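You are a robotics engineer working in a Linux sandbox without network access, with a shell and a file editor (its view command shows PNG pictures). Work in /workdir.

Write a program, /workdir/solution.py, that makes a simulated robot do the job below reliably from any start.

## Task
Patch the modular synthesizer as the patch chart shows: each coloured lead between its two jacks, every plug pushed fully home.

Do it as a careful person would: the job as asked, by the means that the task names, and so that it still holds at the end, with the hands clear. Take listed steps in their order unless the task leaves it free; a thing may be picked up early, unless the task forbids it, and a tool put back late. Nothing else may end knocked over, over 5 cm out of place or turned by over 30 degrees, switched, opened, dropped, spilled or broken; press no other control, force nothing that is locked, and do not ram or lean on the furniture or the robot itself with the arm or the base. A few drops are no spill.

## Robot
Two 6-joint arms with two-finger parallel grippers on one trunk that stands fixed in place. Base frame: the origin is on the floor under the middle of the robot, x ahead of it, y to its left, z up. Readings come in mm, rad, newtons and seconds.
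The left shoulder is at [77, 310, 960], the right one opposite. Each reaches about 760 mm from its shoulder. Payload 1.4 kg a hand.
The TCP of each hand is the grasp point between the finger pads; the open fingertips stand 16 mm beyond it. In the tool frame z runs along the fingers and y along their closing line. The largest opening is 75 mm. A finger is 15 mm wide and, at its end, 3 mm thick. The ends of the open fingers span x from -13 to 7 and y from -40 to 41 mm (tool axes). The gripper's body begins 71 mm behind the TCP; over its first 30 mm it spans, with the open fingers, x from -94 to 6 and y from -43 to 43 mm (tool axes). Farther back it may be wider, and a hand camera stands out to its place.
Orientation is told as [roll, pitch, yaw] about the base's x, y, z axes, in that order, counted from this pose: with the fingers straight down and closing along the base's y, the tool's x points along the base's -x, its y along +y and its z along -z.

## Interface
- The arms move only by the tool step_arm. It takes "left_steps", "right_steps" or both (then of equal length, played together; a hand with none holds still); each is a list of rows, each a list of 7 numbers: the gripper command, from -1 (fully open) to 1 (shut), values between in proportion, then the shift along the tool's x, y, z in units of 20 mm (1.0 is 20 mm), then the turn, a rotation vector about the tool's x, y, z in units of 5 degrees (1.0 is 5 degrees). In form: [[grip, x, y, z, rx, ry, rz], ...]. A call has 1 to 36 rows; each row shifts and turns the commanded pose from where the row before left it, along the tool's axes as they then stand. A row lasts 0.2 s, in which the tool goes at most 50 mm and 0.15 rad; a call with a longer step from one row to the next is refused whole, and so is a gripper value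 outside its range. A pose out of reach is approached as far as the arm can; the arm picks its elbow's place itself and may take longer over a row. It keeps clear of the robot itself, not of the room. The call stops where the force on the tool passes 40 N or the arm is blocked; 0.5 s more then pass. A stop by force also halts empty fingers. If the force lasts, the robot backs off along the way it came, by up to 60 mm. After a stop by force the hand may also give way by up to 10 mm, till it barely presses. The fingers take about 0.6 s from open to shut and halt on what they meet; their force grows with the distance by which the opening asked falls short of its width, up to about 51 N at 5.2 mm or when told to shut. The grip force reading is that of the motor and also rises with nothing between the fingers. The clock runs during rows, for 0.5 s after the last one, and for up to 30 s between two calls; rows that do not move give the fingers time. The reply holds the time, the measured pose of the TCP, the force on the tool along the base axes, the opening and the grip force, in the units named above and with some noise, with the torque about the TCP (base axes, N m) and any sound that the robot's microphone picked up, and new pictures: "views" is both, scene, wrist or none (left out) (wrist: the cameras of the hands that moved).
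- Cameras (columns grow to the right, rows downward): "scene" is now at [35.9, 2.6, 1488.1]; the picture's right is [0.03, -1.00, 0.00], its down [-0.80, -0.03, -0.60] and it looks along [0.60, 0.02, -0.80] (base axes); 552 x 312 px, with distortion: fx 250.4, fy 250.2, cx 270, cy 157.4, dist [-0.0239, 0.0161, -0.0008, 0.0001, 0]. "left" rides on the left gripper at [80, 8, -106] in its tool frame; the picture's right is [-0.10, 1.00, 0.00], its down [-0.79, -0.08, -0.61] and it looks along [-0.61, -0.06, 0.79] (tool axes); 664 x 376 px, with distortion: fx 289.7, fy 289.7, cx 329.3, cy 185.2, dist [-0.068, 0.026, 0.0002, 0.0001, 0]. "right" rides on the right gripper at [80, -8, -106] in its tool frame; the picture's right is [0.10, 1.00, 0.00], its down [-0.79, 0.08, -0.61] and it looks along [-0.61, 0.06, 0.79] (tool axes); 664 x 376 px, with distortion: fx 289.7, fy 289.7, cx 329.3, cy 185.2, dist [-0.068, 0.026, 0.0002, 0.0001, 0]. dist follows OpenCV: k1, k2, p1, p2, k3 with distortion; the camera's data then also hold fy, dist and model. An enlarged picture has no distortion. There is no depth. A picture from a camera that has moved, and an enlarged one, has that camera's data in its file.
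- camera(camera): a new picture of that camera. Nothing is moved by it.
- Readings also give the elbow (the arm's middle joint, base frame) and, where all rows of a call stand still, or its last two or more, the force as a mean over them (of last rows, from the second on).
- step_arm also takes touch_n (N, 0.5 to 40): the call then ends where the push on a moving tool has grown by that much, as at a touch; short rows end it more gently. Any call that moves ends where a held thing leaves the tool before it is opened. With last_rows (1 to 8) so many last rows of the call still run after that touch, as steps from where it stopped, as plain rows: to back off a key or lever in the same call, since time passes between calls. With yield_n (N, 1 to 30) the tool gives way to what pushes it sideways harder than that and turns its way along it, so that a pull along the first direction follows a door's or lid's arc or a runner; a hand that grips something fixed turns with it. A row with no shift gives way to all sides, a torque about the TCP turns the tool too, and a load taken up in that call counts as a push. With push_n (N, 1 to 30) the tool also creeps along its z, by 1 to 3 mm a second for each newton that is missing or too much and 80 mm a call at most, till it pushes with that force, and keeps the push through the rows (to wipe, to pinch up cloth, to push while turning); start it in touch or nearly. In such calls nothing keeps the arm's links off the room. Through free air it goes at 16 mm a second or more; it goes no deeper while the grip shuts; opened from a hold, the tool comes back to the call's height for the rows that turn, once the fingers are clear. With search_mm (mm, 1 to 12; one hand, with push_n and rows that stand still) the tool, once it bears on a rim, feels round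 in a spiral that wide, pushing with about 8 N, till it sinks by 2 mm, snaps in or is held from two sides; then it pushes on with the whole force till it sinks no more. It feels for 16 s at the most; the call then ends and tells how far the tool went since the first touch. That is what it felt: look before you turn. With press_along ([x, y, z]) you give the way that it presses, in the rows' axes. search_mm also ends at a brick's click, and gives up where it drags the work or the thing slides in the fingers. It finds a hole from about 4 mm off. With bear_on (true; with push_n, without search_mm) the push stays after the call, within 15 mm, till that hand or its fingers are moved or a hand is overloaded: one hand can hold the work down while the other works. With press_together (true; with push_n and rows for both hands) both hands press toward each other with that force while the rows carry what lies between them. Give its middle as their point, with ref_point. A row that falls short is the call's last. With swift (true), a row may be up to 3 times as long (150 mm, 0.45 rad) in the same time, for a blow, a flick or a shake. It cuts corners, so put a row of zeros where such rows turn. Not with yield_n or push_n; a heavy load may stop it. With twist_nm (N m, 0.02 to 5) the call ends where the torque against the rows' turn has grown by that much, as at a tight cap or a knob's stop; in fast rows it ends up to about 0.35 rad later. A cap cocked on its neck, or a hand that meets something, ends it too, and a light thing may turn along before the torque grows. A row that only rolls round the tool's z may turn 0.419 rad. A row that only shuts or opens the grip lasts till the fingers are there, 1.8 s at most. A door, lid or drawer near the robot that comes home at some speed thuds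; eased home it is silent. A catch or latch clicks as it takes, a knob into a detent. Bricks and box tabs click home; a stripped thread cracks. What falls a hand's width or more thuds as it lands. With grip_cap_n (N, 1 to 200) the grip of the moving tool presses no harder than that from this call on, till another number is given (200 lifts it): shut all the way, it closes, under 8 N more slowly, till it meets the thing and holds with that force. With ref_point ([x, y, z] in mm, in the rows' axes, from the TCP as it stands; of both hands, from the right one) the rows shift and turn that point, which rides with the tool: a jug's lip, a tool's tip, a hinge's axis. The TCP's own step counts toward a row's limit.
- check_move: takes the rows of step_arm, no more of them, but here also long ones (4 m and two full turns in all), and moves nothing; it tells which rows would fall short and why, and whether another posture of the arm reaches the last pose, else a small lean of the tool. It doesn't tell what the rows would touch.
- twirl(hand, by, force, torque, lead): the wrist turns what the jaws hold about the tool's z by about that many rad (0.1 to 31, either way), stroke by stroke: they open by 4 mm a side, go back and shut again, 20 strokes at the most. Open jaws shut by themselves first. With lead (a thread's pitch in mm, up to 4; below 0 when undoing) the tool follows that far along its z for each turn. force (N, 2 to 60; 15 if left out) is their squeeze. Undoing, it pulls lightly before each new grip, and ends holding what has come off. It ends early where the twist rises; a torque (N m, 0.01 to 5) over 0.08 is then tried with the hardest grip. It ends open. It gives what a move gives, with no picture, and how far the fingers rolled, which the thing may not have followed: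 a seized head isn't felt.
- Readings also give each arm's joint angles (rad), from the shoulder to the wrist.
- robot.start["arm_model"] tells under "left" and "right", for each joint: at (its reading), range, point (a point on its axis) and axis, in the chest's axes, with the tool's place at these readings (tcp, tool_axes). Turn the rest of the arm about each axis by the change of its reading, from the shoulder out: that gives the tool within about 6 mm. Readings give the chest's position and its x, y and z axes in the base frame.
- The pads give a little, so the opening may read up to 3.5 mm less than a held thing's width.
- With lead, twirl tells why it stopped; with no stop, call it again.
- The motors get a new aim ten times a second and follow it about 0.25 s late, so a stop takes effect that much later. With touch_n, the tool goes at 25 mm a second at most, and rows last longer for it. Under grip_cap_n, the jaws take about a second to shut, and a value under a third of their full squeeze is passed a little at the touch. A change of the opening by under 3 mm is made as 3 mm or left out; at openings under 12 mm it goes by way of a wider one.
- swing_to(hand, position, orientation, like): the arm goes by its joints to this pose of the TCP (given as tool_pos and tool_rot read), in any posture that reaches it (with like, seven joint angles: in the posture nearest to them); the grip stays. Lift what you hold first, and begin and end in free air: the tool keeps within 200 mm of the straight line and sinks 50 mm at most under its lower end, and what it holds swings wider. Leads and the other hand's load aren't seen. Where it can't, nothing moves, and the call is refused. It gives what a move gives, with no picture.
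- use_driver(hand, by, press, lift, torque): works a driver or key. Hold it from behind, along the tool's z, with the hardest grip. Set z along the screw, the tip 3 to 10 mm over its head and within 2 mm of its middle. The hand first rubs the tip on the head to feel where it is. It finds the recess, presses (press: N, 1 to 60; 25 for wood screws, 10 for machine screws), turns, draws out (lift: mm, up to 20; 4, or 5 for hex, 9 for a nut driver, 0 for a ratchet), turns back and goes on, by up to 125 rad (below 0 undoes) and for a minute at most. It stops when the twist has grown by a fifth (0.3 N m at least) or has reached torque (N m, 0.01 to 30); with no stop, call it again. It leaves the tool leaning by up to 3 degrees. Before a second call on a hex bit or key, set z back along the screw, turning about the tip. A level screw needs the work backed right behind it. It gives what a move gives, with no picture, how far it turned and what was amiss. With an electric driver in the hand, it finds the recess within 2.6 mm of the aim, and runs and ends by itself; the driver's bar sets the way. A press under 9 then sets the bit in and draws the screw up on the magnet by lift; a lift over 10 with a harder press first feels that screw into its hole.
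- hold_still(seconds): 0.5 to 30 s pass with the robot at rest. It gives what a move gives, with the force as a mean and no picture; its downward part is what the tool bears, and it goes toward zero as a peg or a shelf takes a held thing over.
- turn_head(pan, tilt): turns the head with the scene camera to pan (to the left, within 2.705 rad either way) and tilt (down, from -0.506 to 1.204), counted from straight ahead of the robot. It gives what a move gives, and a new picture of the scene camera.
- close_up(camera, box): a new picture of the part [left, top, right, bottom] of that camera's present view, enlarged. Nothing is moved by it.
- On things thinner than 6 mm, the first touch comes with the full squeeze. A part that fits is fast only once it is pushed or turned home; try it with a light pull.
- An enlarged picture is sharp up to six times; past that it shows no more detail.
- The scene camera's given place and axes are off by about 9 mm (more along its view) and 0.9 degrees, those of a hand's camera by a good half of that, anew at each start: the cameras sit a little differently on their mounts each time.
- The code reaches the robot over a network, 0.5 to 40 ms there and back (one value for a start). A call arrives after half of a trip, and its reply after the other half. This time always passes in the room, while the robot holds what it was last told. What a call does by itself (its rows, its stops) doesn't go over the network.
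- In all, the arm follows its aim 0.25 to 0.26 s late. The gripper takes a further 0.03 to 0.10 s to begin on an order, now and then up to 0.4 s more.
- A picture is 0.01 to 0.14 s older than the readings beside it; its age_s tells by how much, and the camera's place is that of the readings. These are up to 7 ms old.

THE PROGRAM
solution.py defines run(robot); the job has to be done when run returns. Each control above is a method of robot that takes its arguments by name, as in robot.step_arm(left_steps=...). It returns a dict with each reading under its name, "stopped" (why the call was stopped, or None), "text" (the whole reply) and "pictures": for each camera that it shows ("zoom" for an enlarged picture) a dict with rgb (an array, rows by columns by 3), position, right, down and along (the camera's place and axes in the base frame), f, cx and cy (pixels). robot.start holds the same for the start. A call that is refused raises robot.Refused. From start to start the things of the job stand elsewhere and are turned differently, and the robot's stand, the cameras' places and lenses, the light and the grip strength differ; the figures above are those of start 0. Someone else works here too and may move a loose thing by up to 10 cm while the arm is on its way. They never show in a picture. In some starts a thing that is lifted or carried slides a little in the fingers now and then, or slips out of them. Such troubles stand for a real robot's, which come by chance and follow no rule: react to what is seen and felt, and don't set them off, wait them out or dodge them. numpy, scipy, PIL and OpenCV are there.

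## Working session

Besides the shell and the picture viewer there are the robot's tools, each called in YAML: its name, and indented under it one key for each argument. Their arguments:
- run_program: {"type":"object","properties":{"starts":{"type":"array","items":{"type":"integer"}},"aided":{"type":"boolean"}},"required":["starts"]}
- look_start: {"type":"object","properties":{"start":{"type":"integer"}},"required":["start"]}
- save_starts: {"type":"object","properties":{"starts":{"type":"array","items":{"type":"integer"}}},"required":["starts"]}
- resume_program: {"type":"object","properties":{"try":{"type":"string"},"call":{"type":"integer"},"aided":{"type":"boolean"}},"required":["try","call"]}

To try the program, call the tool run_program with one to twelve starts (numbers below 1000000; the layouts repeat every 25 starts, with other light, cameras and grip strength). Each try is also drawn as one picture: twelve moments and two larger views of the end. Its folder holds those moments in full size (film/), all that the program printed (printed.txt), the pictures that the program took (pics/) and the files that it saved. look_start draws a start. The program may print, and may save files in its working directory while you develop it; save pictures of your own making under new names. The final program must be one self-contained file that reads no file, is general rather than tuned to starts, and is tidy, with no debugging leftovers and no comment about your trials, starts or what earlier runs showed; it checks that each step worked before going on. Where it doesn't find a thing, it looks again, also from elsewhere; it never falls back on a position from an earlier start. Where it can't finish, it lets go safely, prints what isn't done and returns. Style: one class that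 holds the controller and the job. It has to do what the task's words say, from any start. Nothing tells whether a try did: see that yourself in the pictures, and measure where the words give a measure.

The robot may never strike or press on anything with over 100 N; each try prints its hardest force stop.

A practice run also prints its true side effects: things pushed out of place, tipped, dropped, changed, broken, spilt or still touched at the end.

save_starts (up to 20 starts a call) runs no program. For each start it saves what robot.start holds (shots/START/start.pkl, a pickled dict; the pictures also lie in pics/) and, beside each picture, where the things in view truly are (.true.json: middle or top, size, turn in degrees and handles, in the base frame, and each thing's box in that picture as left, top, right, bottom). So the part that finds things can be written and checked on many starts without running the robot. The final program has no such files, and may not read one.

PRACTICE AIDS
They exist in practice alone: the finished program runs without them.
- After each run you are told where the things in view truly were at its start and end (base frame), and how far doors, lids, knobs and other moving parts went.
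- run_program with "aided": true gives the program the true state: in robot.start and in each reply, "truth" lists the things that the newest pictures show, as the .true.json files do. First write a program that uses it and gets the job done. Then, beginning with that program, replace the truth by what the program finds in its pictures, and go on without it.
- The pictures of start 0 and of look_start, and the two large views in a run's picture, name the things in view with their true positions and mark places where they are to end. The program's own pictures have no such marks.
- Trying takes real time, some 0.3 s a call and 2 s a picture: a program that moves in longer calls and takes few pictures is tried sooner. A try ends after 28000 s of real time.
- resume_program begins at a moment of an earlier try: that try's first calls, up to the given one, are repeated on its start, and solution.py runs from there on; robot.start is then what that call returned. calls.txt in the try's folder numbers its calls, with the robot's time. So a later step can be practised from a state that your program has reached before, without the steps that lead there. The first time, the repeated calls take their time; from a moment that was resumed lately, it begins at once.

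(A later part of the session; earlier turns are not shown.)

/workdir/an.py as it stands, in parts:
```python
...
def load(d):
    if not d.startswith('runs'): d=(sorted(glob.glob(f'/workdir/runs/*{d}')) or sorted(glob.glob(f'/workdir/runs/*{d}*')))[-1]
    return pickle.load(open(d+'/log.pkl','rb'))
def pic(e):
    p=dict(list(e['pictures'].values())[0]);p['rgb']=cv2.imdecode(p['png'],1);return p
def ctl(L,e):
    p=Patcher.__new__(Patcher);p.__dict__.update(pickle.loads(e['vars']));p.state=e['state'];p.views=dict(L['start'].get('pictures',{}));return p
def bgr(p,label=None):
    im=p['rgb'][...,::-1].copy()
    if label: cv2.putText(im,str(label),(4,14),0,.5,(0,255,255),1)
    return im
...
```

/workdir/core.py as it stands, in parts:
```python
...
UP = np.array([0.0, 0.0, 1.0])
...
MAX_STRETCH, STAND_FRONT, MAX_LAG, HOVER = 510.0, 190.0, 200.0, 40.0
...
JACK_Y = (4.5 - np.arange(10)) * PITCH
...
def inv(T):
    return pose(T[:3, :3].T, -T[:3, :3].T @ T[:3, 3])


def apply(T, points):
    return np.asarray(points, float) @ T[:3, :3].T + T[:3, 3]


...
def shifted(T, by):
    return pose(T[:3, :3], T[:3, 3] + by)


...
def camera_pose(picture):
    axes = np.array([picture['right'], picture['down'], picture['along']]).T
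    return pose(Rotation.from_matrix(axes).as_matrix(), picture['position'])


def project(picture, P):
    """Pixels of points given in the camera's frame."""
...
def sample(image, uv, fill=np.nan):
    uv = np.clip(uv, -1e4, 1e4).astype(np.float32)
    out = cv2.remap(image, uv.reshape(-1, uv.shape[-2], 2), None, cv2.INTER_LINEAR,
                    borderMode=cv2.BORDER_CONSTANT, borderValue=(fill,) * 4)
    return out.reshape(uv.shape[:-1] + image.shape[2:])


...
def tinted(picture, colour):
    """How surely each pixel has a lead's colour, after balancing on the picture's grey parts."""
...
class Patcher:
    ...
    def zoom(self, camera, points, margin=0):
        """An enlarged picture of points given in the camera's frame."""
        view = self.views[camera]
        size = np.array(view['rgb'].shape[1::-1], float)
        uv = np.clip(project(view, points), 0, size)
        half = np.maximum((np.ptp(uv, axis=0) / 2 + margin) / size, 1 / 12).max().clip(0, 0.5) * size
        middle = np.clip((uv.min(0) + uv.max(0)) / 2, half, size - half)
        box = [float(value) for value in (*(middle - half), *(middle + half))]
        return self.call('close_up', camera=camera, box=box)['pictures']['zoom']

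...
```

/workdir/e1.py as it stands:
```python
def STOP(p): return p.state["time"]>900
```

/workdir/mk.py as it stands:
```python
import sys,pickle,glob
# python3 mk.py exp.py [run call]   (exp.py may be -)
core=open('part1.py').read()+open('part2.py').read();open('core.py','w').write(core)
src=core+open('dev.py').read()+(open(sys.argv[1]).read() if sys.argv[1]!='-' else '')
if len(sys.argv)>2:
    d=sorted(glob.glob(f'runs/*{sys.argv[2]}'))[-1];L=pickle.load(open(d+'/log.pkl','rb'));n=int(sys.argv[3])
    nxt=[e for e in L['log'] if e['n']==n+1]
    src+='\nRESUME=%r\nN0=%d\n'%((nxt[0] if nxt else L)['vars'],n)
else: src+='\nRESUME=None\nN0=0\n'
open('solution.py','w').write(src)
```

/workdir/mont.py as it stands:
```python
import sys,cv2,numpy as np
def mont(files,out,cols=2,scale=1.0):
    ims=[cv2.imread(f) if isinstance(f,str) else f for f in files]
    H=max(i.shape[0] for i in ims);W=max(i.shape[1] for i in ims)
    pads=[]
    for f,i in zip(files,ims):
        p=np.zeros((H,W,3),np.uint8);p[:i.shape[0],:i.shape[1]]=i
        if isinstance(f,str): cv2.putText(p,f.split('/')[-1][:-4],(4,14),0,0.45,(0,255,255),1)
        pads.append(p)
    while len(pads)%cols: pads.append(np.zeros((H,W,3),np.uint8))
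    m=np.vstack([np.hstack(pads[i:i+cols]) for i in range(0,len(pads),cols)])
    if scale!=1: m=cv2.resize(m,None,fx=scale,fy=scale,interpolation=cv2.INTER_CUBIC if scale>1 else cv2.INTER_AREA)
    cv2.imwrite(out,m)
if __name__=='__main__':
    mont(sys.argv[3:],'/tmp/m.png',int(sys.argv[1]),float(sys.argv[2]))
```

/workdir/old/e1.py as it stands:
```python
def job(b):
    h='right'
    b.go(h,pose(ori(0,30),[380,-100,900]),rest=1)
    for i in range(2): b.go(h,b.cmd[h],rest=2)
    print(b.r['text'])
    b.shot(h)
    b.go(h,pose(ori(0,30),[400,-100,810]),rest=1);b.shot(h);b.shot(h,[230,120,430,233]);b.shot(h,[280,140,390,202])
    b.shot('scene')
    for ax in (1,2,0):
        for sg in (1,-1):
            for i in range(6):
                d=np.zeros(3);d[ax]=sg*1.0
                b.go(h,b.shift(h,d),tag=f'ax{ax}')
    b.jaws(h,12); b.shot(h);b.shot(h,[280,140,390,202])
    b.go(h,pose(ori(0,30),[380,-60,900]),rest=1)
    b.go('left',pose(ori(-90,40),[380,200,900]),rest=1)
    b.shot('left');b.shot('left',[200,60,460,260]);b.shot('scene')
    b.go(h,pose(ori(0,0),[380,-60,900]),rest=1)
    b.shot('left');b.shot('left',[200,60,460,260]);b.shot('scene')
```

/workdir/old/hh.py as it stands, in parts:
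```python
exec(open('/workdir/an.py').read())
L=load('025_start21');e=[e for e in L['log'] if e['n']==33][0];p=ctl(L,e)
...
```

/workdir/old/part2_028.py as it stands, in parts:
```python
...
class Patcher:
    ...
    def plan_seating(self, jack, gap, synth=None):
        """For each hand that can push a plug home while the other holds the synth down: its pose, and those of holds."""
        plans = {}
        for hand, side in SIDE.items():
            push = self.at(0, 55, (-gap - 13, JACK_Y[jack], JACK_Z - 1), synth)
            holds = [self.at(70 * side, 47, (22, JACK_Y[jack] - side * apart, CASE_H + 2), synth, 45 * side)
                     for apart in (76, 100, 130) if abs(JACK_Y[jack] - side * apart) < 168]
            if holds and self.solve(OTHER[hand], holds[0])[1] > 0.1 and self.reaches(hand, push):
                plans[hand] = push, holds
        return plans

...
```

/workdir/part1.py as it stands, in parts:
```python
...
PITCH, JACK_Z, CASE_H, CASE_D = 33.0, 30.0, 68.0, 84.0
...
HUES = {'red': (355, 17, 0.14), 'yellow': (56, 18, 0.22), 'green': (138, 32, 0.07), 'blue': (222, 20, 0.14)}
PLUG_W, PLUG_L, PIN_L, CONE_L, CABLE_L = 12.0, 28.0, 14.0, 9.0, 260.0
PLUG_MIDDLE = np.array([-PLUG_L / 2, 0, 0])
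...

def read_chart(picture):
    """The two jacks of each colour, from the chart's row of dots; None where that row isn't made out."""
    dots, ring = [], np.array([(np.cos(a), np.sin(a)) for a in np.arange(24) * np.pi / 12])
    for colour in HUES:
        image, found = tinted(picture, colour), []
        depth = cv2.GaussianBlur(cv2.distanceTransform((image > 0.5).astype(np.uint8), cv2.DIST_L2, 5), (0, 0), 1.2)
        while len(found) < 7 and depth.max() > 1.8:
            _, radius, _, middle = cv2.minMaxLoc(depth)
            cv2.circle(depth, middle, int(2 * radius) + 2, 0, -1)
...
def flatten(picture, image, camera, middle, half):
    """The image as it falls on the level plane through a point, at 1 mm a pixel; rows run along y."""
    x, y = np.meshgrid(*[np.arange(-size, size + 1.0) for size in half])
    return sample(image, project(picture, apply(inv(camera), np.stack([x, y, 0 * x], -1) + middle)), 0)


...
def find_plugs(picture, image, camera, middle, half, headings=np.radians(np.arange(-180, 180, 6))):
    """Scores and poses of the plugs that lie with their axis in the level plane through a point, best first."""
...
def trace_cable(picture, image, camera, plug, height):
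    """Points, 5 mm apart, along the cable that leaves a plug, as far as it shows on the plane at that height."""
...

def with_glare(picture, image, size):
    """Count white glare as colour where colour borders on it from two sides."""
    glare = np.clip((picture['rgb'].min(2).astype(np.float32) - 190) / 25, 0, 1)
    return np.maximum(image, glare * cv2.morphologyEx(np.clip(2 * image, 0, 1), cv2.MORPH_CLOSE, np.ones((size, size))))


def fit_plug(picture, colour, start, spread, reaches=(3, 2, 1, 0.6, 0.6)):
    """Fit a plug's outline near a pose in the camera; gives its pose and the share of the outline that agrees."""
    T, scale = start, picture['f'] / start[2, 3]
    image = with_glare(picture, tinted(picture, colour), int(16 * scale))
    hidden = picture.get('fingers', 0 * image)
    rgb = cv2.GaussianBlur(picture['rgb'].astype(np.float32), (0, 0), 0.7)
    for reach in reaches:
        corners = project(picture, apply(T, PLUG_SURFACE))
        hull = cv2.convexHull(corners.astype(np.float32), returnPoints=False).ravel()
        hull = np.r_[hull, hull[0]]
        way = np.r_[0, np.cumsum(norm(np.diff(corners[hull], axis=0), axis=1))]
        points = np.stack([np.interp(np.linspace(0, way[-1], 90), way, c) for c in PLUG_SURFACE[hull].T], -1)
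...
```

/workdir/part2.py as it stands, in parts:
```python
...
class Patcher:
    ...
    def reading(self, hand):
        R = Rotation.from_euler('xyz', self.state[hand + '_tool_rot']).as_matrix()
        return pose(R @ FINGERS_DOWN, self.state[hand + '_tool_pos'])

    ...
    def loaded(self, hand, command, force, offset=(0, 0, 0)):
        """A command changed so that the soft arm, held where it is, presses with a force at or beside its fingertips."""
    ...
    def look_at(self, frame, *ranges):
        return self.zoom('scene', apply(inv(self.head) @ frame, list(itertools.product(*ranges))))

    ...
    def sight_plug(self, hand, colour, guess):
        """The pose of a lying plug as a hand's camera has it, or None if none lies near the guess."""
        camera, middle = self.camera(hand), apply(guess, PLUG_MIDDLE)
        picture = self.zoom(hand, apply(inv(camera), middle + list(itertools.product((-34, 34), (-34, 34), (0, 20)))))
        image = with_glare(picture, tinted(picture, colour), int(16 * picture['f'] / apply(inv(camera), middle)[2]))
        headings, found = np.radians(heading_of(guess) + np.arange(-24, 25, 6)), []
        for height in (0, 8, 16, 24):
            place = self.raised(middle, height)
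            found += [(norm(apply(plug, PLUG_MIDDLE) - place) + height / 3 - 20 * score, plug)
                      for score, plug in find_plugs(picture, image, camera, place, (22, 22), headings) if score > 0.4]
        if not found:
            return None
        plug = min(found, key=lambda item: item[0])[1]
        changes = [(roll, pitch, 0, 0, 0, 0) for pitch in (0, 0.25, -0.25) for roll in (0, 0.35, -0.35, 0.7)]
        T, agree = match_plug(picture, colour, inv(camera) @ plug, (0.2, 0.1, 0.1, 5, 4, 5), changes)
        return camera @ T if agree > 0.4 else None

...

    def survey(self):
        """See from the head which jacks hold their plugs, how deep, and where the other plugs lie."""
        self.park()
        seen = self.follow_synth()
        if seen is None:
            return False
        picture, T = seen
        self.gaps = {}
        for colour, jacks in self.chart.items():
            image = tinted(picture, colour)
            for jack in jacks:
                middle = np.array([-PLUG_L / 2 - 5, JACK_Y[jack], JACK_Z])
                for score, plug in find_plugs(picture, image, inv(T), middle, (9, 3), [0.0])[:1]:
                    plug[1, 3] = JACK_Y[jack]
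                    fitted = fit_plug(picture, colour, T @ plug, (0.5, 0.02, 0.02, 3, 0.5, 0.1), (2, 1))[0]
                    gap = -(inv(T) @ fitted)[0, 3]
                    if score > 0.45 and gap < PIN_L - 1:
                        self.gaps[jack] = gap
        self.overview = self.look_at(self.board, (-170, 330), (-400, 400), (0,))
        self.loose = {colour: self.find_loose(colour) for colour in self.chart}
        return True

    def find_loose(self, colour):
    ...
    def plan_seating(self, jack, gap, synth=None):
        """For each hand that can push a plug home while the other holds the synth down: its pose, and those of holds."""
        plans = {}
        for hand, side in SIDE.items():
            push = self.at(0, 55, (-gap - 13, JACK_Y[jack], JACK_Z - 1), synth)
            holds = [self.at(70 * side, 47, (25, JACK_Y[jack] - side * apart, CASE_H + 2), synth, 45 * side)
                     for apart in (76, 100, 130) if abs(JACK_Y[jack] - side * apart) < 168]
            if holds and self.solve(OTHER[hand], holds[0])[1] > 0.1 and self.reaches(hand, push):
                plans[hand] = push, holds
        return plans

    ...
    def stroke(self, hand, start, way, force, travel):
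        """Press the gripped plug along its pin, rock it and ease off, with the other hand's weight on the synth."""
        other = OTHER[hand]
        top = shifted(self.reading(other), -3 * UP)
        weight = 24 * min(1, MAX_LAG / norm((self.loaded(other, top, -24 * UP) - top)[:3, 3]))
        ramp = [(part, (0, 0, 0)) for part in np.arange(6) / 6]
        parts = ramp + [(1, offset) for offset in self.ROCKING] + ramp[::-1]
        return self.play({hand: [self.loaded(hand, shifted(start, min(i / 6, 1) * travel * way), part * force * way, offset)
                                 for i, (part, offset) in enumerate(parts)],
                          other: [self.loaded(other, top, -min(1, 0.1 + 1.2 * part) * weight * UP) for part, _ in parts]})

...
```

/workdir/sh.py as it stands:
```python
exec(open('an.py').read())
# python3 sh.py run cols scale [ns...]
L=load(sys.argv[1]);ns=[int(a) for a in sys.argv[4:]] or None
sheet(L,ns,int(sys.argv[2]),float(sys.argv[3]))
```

View /tmp/m.png

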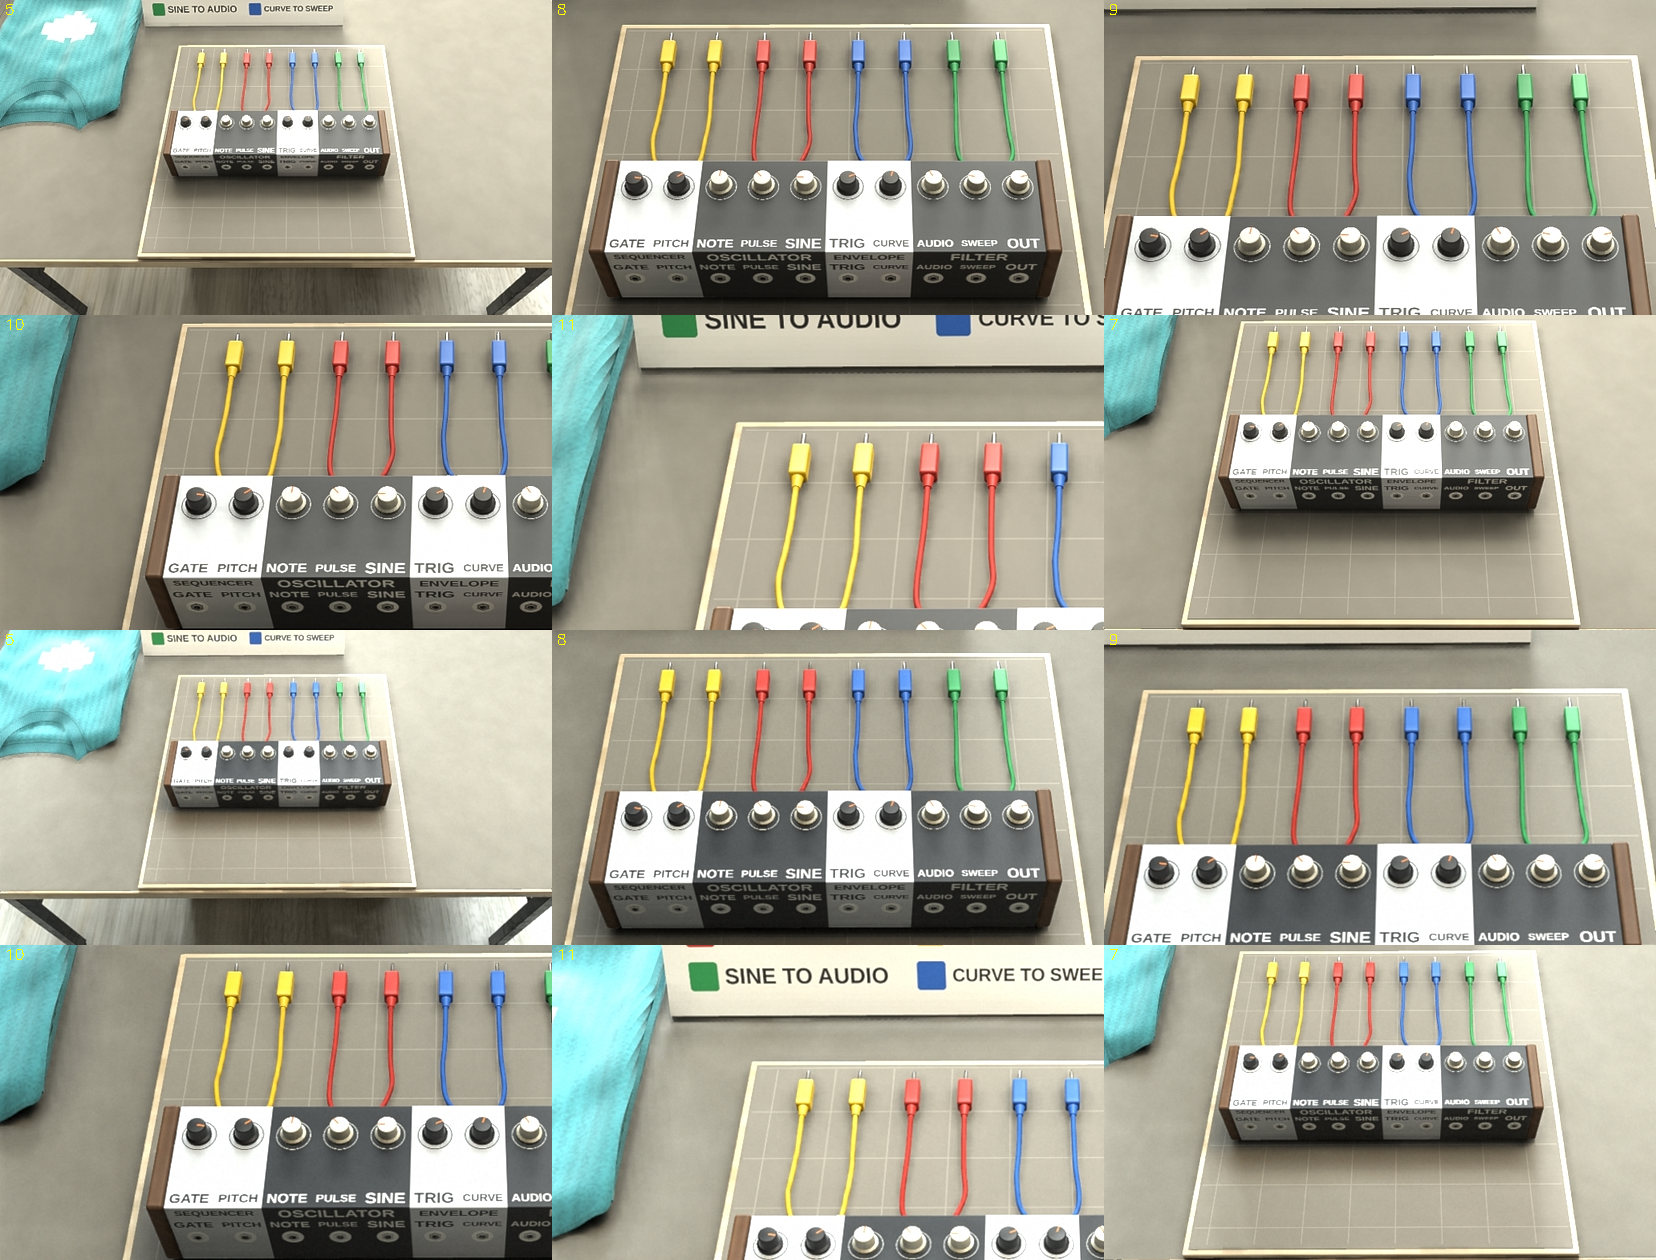

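```bash
cd /workdir && cat > /tmp/x.py <<'E'
exec(open('/workdir/an.py').read())
ims=[]
def crop(p,P,lab):
    x,y=np.meshgrid(np.arange(310,110,-.6),np.arange(215,-60,-.6),indexing='ij')
    uv=project(P,apply(inv(camera_pose(P)@p.head_error)@p.synth,np.stack([x,y,0*x+2],-1)))
    im=sample(P['rgb'],uv,0)[...,::-1].copy();cv2.putText(im,lab,(4,14),0,.5,(0,0,255),1)
    m=np.stack([sample(tinted(P,c),uv,0) for c in ('blue','yellow','red')],-1);m[...,2]=np.maximum(m[...,2],m[...,1])
    return [im,(m*255).astype(np.uint8)]
for r in ('030_start14','030_start81','036_start14','036_start210'):
    L=load(r);e=[e for e in L['log'] if e['tag']=='survey' and e['name']=='close_up'][1];p=ctl(L,e)
    ims+=crop(p,pic(e),r)
    if r[:3]=='036': ims+=crop(p,pic([e for e in L['log'] if e['tag']=='z' and e['name']=='close_up'][3]),r+' tight')
mont(ims,'/tmp/m.png',4,.85)
E
python3 /tmp/x.py
```

```text
(no output)
```

View /tmp/m.png

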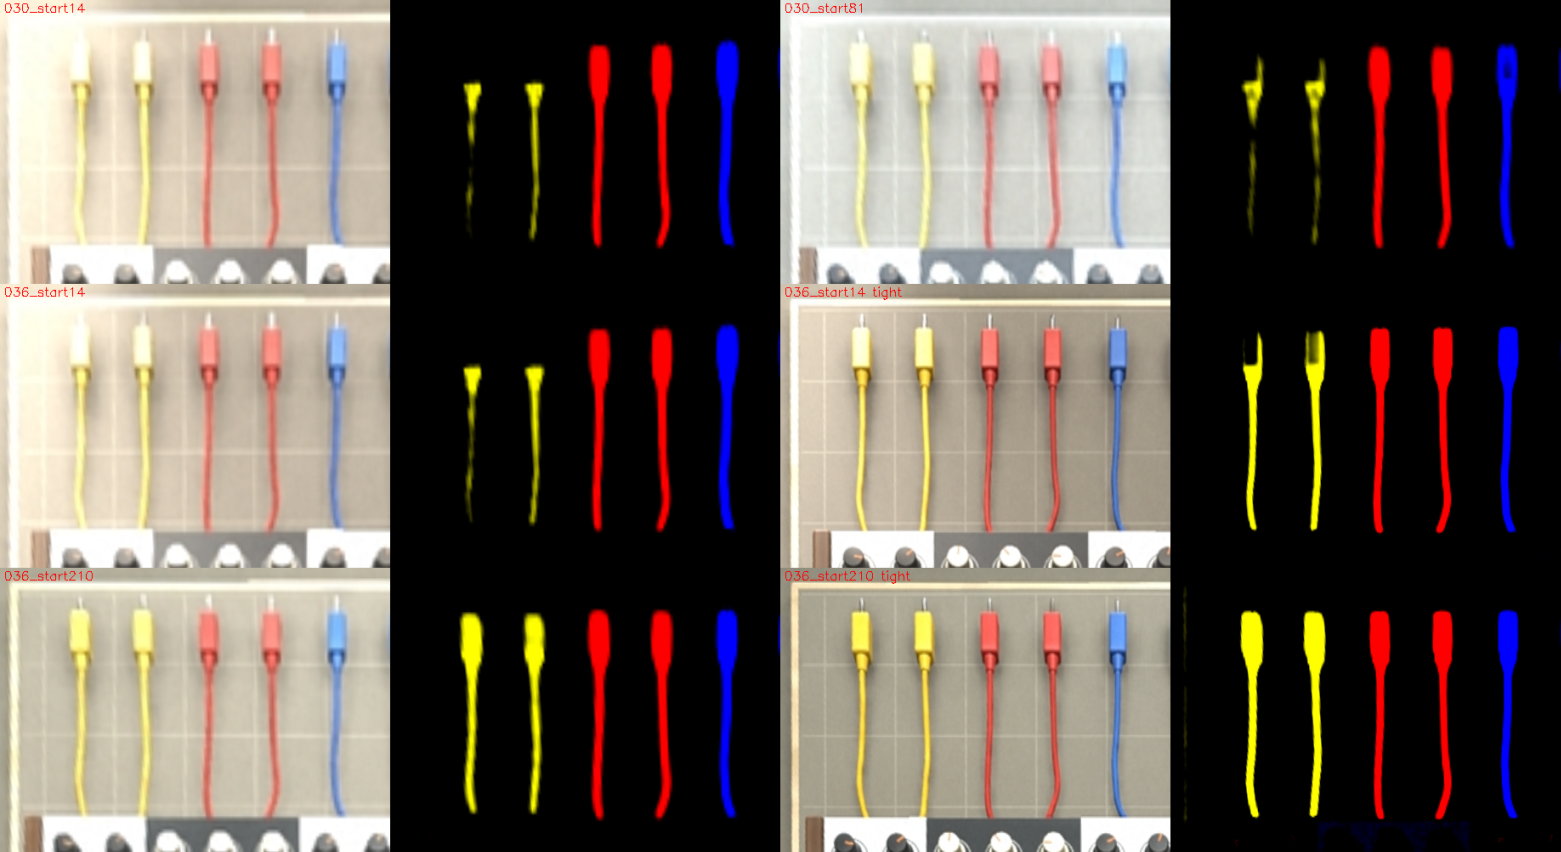

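```bash
cd /workdir && cp part1.py old/part1_030.py && cp part2.py old/part2_030.py && python3 - <<'E'
s=open('part1.py').read()
a=s.index('def with_glare');b=s.index('def fit_plug')
s=s[:a]+'''def disc(size):
    return cv2.getStructuringElement(cv2.MORPH_ELLIPSE, (int(size) | 1,) * 2)


def with_glare(picture, colour, scale):
    """A lead's colour, and the glare on it. Yellow can burn out over a plug's whole top; scale is in pixels a mm."""
    image, rgb = tinted(picture, colour), picture['rgb'].astype(np.float32)
    if colour == 'yellow':
        light = rgb[..., :2].min(2)
        narrow, wide = (cv2.morphologyEx(light, cv2.MORPH_OPEN, np.ones((int(mm * scale) | 1,) * 2)) for mm in (7, 20))
        burnt = np.clip((narrow - np.maximum(wide, 230)) / 10, 0, 1)
        grown = cv2.dilate(image, np.ones((5, 5)))
        for _ in range(int(PLUG_L * scale)):
            grown = np.minimum(cv2.dilate(grown, np.ones((3, 3))), burnt)
        image = np.maximum(image, grown)
    between = cv2.morphologyEx(np.clip(2 * image, 0, 1), cv2.MORPH_CLOSE, np.ones((int(16 * scale),) * 2))
    return np.maximum(image, between * np.clip((rgb.min(2) - 190) / 25, 0, 1))


'''+s[b:]
s=s.replace('''def disc(size):
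    return cv2.getStructuringElement(cv2.MORPH_ELLIPSE, (int(size) | 1,) * 2)


''','')
s=s.replace("image = with_glare(picture, tinted(picture, colour), int(16 * scale))","image = with_glare(picture, colour, scale)")
open('part1.py','w').write(s)
s=open('part2.py').read()
s=s.replace("image = with_glare(picture, tinted(picture, colour), int(16 * picture['f'] / apply(inv(camera), middle)[2]))","image = with_glare(picture, colour, picture['f'] / apply(inv(camera), middle)[2])")
open('part2.py','w').write(s)
E
python3 mk.py e1.py; cat > /tmp/x.py <<'E'
exec(open('/workdir/an.py').read())
ims=[]
def crop(p,P,lab):
    x,y=np.meshgrid(np.arange(310,-110,-1.),np.arange(235,-60,-1.),indexing='ij')
    C=inv(camera_pose(P)@p.head_error)@p.synth
    uv=project(P,apply(C,np.stack([x,y,0*x+2],-1)))
    im=sample(P['rgb'],uv,0)[...,::-1].copy();cv2.putText(im,lab,(4,14),0,.5,(0,0,255),1)
    sc=P['f']/apply(C,[200,0,0])[2];print(sc)
    m=np.stack([sample(with_glare(P,c,sc),uv,0) for c in ('blue','yellow','red')],-1);m[...,2]=np.maximum(m[...,2],m[...,1])
    return [im,(m*255).astype(np.uint8)]
for r in ('030_start14','030_start81','036_start14','036_start210'):
    L=load(r);e=[e for e in L['log'] if e['tag']=='survey' and e['name']=='close_up'][1];p=ctl(L,e)
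    ims+=crop(p,pic(e),r)
    if r[:3]=='036': ims+=crop(p,pic([e for e in L['log'] if e['tag']=='z' and e['name']=='close_up'][3]),r+' tight')
mont(ims,'/tmp/m.png',6,.9)
E
python3 /tmp/x.py
```

```text
0.5266350394463908
0.5283797573814826
0.5266566589499432
1.094161170074216
0.5286103094090285
1.0966644521853512
```

View /tmp/m.png

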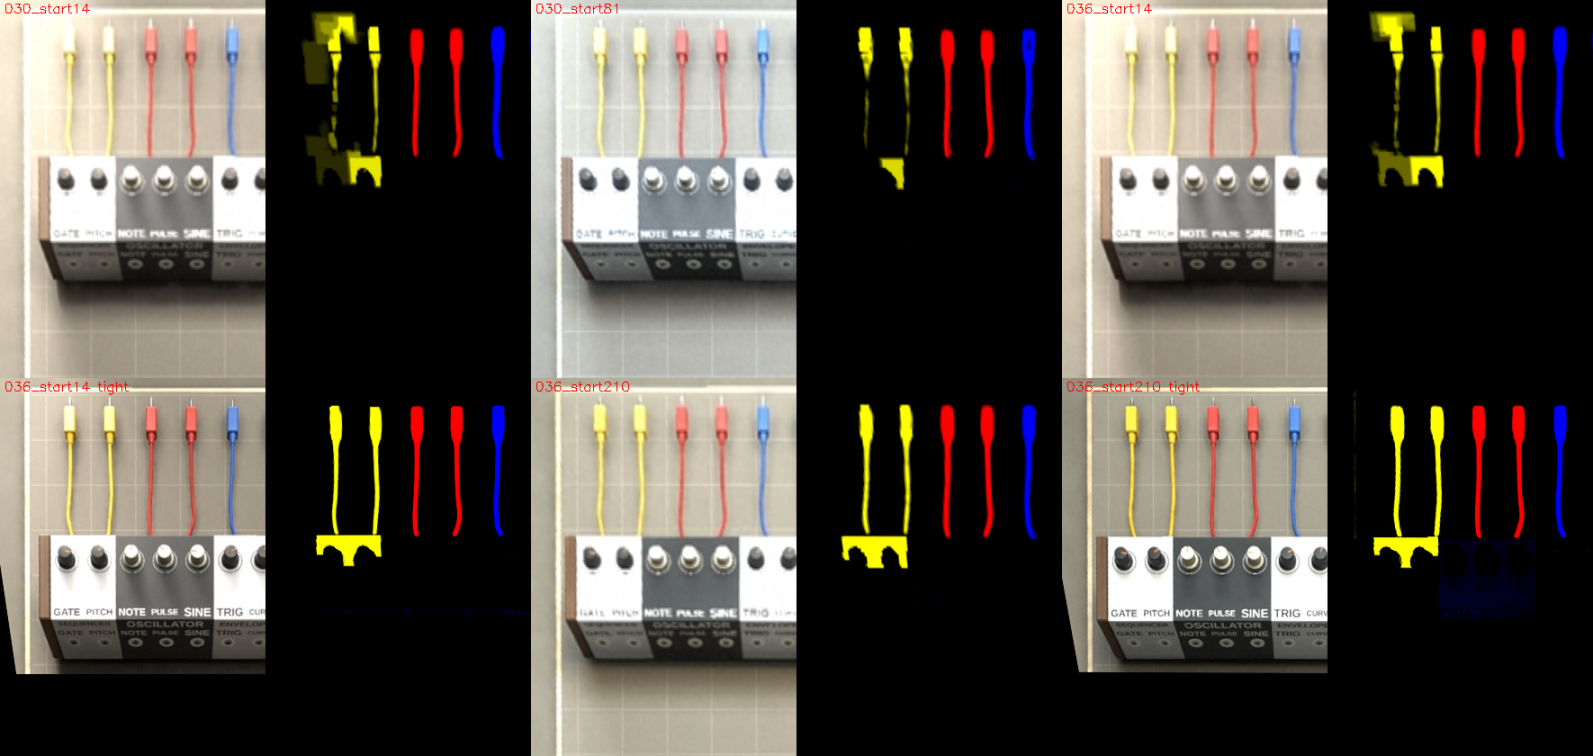

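```bash
cd /workdir && cp old/part1_030.py part1.py && cp old/part2_030.py part2.py && python3 - <<'E'
s=open('part1.py').read()
a=s.index('def read_chart')
s=s[:a]+'''def restore_yellow(picture, synth):
    """A yellow plug's top can burn out: let the colour run on into white patches of that size, except on the synth."""
    scale, light = picture['f'] / synth[2, 3], picture['rgb'][..., :2].min(2).astype(np.float32)
    narrow, wide = (cv2.morphologyEx(light, cv2.MORPH_OPEN, np.ones((int(mm * scale) | 1,) * 2)) for mm in (6, 20))
    burnt = np.clip((narrow - np.maximum(wide, 228) - 4) / 10, 0, 1)
    top = apply(synth, list(itertools.product((-3, CASE_D + 3), (-180, 180), (CASE_H,))))
    cv2.fillConvexPoly(burnt, cv2.convexHull(np.int32(project(picture, top))), 0)
    grown = cv2.dilate(tinted(picture, 'yellow'), np.ones((3, 3)))
    for _ in range(int(PLUG_L * scale)):
        grown = np.minimum(cv2.dilate(grown, np.ones((3, 3))), burnt)
    picture['yellow'] = np.maximum(picture['yellow'], grown)


'''+s[a:]
open('part1.py','w').write(s)
s=open('part2.py').read()
s=s.replace('''        picture, T = seen
        self.gaps = {}
''','''        picture, T = seen
        restore_yellow(picture, T)
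        self.gaps = {}
''')
s=s.replace('''        self.overview = self.look_at(self.board, (-170, 330), (-400, 400), (0,))
''','''        self.overview = self.look_over()
''')
s=s.replace('''    def survey(self):
''','''    def look_over(self):
        """The head's picture of the bench; behind the synth, where glare is worst, its colours come from a closer one."""
        wide = self.look_at(self.board, (-170, 330), (-400, 400), (0,))
        close = self.look_at(self.board, (0, 310), (-220, 220), (0,))
        for picture in (wide, close):
            restore_yellow(picture, inv(self.head) @ self.synth)
        rows, columns = np.indices(wide['rgb'].shape[:2])
        uv = project(close, np.stack([columns - wide['cx'], rows - wide['cy'], 0 * rows + wide['f']], -1))
        for colour in HUES:
            closer = sample(tinted(close, colour), uv)
            wide[colour] = np.where(np.isnan(closer), tinted(wide, colour), closer)
        return wide

    def survey(self):
''')
open('part2.py','w').write(s)
E
python3 mk.py e1.py; cat > /tmp/x.py <<'E'
exec(open('/workdir/an.py').read())
ims=[]
for d in sorted(glob.glob('runs/036_*')):
    L=load(d);es=[e for e in L['log'] if e['tag']=='z' and e['name']=='close_up']
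    e=[e for e in L['log'] if e['tag']=='survey' and e['name']=='close_up'][1];p=ctl(L,e);q=[pic(es[0]),pic(es[3])]
    p.look_at=lambda *a:q.pop(0)
    P=p.overview=p.look_over();out=[]
    for colour in HUES:
        image=tinted(P,colour);middle, half = apply(p.board, [80, 0, 0]), np.array([280, 430])
        fl=flatten(P, image, p.head, middle, half);rows, columns = np.nonzero(fl > 0.7)
        low, high = np.array([columns.min(), rows.min()]), np.array([columns.max(), rows.max()])
        f=find_plugs(P, image, p.head, middle + [*((low + high) // 2 - half), 0],(high - low) // 2 + 3)
        ls=p.find_loose(colour)
        out.append((colour[0],[round(s,2) for s,T in f],[int(apply(inv(p.synth)@T,PLUG_MIDDLE)[0]) for T in ls],[len(trace_cable(P,image,p.head,T,p.board[2,3])) for T in ls]))
    print(d[-4:],out)
    m=np.stack([P[c] for c in ('blue','yellow','red')],-1);m[...,2]=np.maximum(m[...,2],m[...,1]);m[...,1]=np.maximum(m[...,1],P['green']);ims.append(np.uint8(m*255)//2+bgr(P)//2)
mont([i[20:220,100:460] for i in ims],'/tmp/m.png',4,1)
E
python3 /tmp/x.py
```

```text
rt10 [('r', [0.81, 0.79], [261, 261], [21, 21]), ('y', [0.82, 0.81], [261, 261], [20, 20]), ('g', [0.8, 0.79], [261, 261], [21, 21]), ('b', [0.79, 0.77], [262, 262], [21, 21])]
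rt14 [('r', [0.77, 0.77], [260, 261], [20, 20]), ('y', [0.76, 0.75], [260, 259], [20, 20]), ('g', [0.8, 0.8], [262, 261], [21, 20]), ('b', [0.8, 0.76], [262, 262], [20, 20])]
rt15 [('r', [0.8, 0.77], [261, 262], [20, 21]), ('y', [0.83, 0.81], [261, 261], [20, 20]), ('g', [0.81, 0.8], [262, 261], [21, 20]), ('b', [0.82, 0.78], [261, 261], [21, 21])]
rt17 [('r', [0.82, 0.81], [261, 260], [21, 21]), ('y', [0.81, 0.81], [260, 261], [20, 20]), ('g', [0.8, 0.8], [261, 261], [21, 21]), ('b', [0.81, 0.77], [261, 261], [21, 21])]
art2 [('r', [0.83, 0.78], [260, 261], [20, 20]), ('y', [0.81, 0.78], [259, 260], [20, 20]), ('g', [0.82, 0.81], [261, 262], [20, 21]), ('b', [0.8, 0.79], [261, 260], [20, 20])]
rt20 [('r', [0.81, 0.73], [260, 260], [20, 20]), ('y', [0.79, 0.78], [260, 260], [20, 20]), ('g', [0.81, 0.81], [260, 260], [20, 20]), ('b', [0.81, 0.81], [260, 260], [20, 20])]
t210 [('r', [0.82, 0.79], [261, 262], [21, 21]), ('y', [0.81, 0.81], [260, 261], [20, 20]), ('g', [0.8, 0.79], [261, 261], [21, 21]), ('b', [0.82, 0.77], [261, 261], [21, 21])]
t245 [('r', [0.8, 0.76], [260, 259], [21, 20]), ('y', [0.81, 0.8], [259, 259], [20, 20]), ('g', [0.82, 0.8], [260, 260], [20, 20]), ('b', [0.82, 0.78], [260, 260], [25, 21])]
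t246 [('r', [0.81, 0.78], [261, 260], [20, 20]), ('y', [0.81, 0.77], [260, 260], [20, 20]), ('g', [0.82, 0.8], [261, 260], [20, 20]), ('b', [0.82, 0.8], [262, 261], [21, 20])]
t287 [('r', [0.81, 0.78], [261, 261], [20, 20]), ('y', [0.81, 0.79], [260, 259], [20, 20]), ('g', [0.8, 0.79], [261, 261], [20, 20]), ('b', [0.79, 0.79], [262, 261], [20, 20])]
t293 [('r', [0.79, 0.76], [260, 260], [20, 21]), ('y', [0.81, 0.8], [260, 260], [20, 20]), ('g', [0.8, 0.79], [260, 260], [21, 21]), ('b', [0.8, 0.79], [261, 260], [21, 20])]
rt81 [('r', [0.81, 0.8], [260, 260], [20, 20]), ('y', [0.8, 0.8], [259, 259], [20, 20]), ('g', [0.79, 0.78], [260, 260], [21, 21]), ('b', [0.78, 0.77], [261, 260], [20, 21])]
```

View /tmp/m.png

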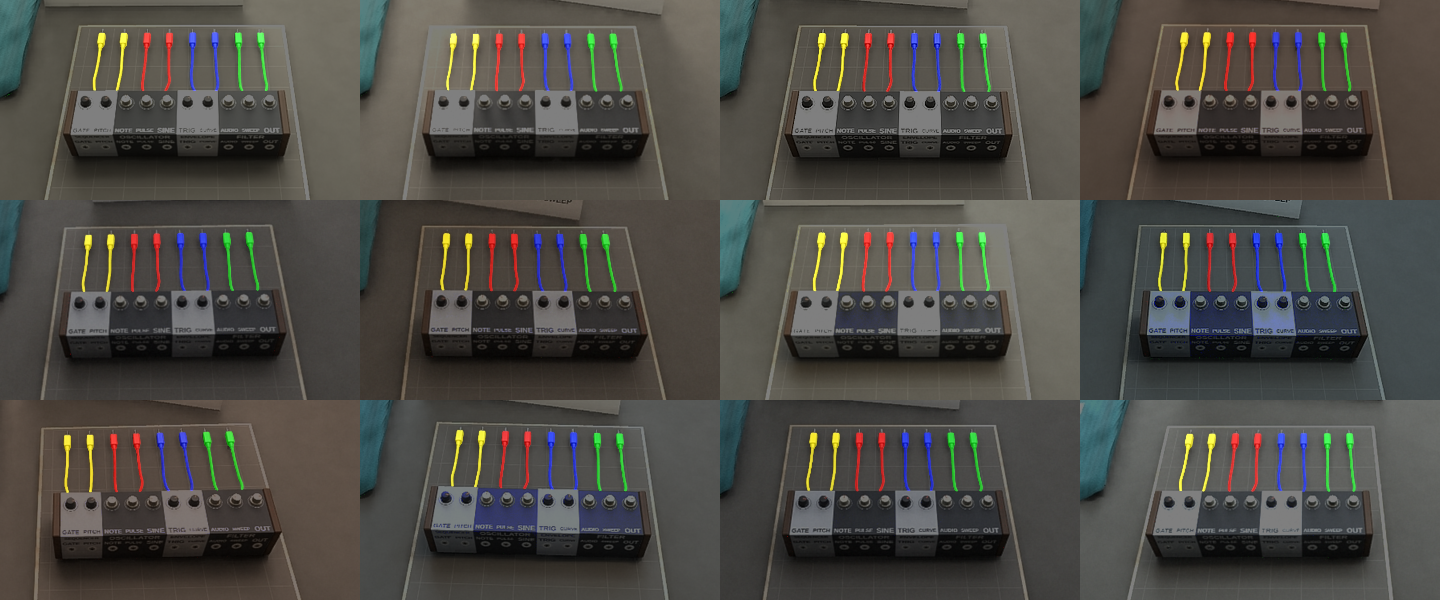

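```bash
cd /workdir && python3 - <<'E'
s=open('part2.py').read()
s=s.replace("""        top = shifted(self.reading(other), -3 * UP)
        weight = 24 * min(1, MAX_LAG / norm((self.loaded(other, top, -24 * UP) - top)[:3, 3]))
""","""        top, weight = shifted(self.reading(other), -3 * UP), -24 * (UP + 0.025 * way)
        weight *= min(1, MAX_LAG / norm((self.loaded(other, top, weight) - top)[:3, 3]))
""")
s=s.replace("-min(1, 0.1 + 1.2 * part) * weight * UP)","min(1, 0.1 + 1.2 * part) * weight)")
s=s.replace("(25, JACK_Y[jack] - side * apart","(22, JACK_Y[jack] - side * apart")
open('part2.py','w').write(s)
E
python3 mk.py e1.py; grep -n -B12 -A10 "cable None" runs/030_start9/dev.txt | cut -c1-200; python3 sh.py 030_start9 3 1 258 260 263; cat mock.py | head -40
```

```text
287-    > 256 heard: snap
288-[256 t360]    stroke 26.0 0.6 True r tip[ -9.5 -49.4  29.5] lag[3.6 0.3 0.2] w10.8[3.7, 2.0, -3.1] | l tip[34.4 19.1 72. ] lag[ 11.6 -10.   17.6] w0.0[2.5, -1.4, 2.2]
289-[257 t361]    jaws 24 r tip[-10.5 -50.1  29.9] lag[ 2.7 -0.5  0.6] w24.1
290-[257 t361]  -> None
291-[260 t365] SURVEY True synth [-0.2  -0.33] 0.0 true (array([450., -20.]), np.float64(0.0))
292-    jack 1 gap 0.8 True  TRUE [-12. 115.  30.] hd0 tilt90 err [-0.3  0.5  0. ]
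293-    jack 2 gap -0.5 True  TRUE [-12.  82.  30.] hd0 tilt90 err [1.  0.5 0. ]
294-    jack 4 gap -1.3 True  TRUE [-12.  16.  30.] hd1 tilt90 err [1.8 0.5 0. ]
295-    jack 7 gap -1.2 True  TRUE [-12. -83.  30.] hd-1 tilt91 err [1.7 0.5 0. ]
296-    jack 6 gap 0.7 True  TRUE [-12. -50.  30.] hd0 tilt91 err [-0.2  0.5  0. ]
297-    jack 8 gap -0.8 True  TRUE [ -12. -116.   30.] hd-1 tilt90 err [1.3 0.5 0. ]
298-[260 t365] LAY_LEAD red left [202.0, 66.0, -1.0, -54.0, 48.0] 54 77.0 0
299:[262 t371]   cable None
300-[263 t372]    jaws 22 l tip[204.7  65.4  39.9] lag[ 2.3 -0.4  1.2] w22.4
301-[263 t372]  -> None
302-[266 t375] SURVEY True synth [-0.23 -0.29] 0.0 true (array([450., -20.]), np.float64(0.0))
303-    jack 1 gap 0.7 True  TRUE [-12. 115.  30.] hd0 tilt90 err [-0.2  0.5  0. ]
304-    jack 2 gap -0.5 True  TRUE [-12.  82.  30.] hd0 tilt90 err [1.  0.5 0. ]
305-    jack 4 gap -1.2 True  TRUE [-12.  16.  30.] hd1 tilt90 err [1.7 0.5 0. ]
306-    jack 7 gap -1.1 True  TRUE [-12. -83.  30.] hd-1 tilt91 err [1.6 0.5 0. ]
307-    jack 6 gap 0.7 True  TRUE [-12. -50.  30.] hd0 tilt91 err [-0.2  0.5  0. ]
308-    jack 8 gap -0.8 True  TRUE [ -12. -116.   30.] hd-1 tilt90 err [1.3 0.5 0. ]
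309-[266 t375] LAY_LEAD red right [203.0, 24.0, -1.0, 60.0, 48.0] 54 77.0 0
import sys,pickle,glob
src=open('/workdir/core.py').read()+open('/workdir/dev.py').read()+'\nRESUME=None\nN0=0\n'
exec(src)
np.set_printoptions(suppress=True,linewidth=200,precision=2)
L=pickle.load(open(sorted(glob.glob(f'/workdir/runs/*{sys.argv[1]}*'))[-1]+'/log.pkl','rb'))
e=[e for e in L['log'] if e['n']==6][0]
P=dict(list(e['pictures'].values())[0]);P['rgb']=cv2.imdecode(P['png'],1)
V=pickle.loads(e['vars'])
class R:
    class Refused(Exception): pass
    def __init__(s):
        s.start=L['start'];s.st={k:v for k,v in s.start.items() if k!='pictures'};s.w=11.1;s.rows=0
        s.T={h:pose(Rotation.from_euler('xyz',s.st[h+'_tool_rot']).as_matrix()@FINGERS_DOWN,s.st[h+'_tool_pos']) for h in SIDE}
    def camera(s,**k): return dict(text='',stopped=None)
    def step_arm(s,**k):
        n=set()
        for h in SIDE:
            rows=k.get(h+'_steps')
            if rows is None: continue
            assert 1<=len(rows)<=36;n.add(len(rows))
            for r in rows:
                assert np.linalg.norm(r[1:4])*20<=50 and np.linalg.norm(r[4:])*np.radians(5)<=.15,r
                s.T[h]=nudge(s.T[h],np.r_[np.radians(5)*np.array(r[4:]),20*np.array(r[1:4])])
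                q,st=inverse(inv(s.p.base[h])@s.T[h],SIDE[h])
                lo,hi=s.p.limits[h]
                if st>515.5 or (q<lo-.04).any() or (q>hi+.04).any(): print('!!!!! row out of reach',h,st,q)
                t=apply(inv(s.p.synth)@s.T[h],hand_points(20)) if s.p.synth is not None else None
                if t is not None and s.p.robot.tag not in("stroke","ease"):
                    d=box_distance(t,(0,-177,-50),(84,177,68)).min()
                    if d<0: print('!!!!! in synth',h,d)
            s.st=dict(s.st);s.st[h+'_tool_pos']=s.T[h][:3,3].copy();s.st[h+'_tool_rot']=Rotation.from_matrix(s.T[h][:3,:3]@FINGERS_DOWN).as_euler('xyz')
            s.st[h+'_gripper_width']=max((1-rows[-1][0])*37.5,2 if LAST.get('in')=='lay_lead' else 11.1)
        assert len(n)==1
        s.st['time']+=.2*n.pop()+.5
        return dict(s.st,text='heard: snap' if len(k.get('left_steps',[]))>13 and LAST.get('in')=='seat' else '',stopped=None)
r0=R();r=Logged(r0);p=r.p=r0.p=Patcher(r)
p.park();p.synth=p.board=V['synth'];p.head=V['head'];p.chart={'red': [0, 5], 'yellow': [1, 2], 'green': [4, 7], 'blue': [6, 8]};p.overview=P
p.loose={c:p.find_loose(c) for c in HUES}
p.find_fingertips=lambda h:True
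p.sight_synth=lambda h,g=None:LAST.__setitem__('S',p.synth) or p.synth
```

```bash
cd /workdir && python3 mock.py 007_start1 | grep "!!!\|Error\|^{" | grep -v "in synth" | head
```

```text
{2: 0, 1: 0, 7: 0, 4: 0, 0: 0, 5: 0, 8: 0, 6: 0} {0, 1, 2, 4, 5, 6, 7, 8} 432.09999999999866 267
```

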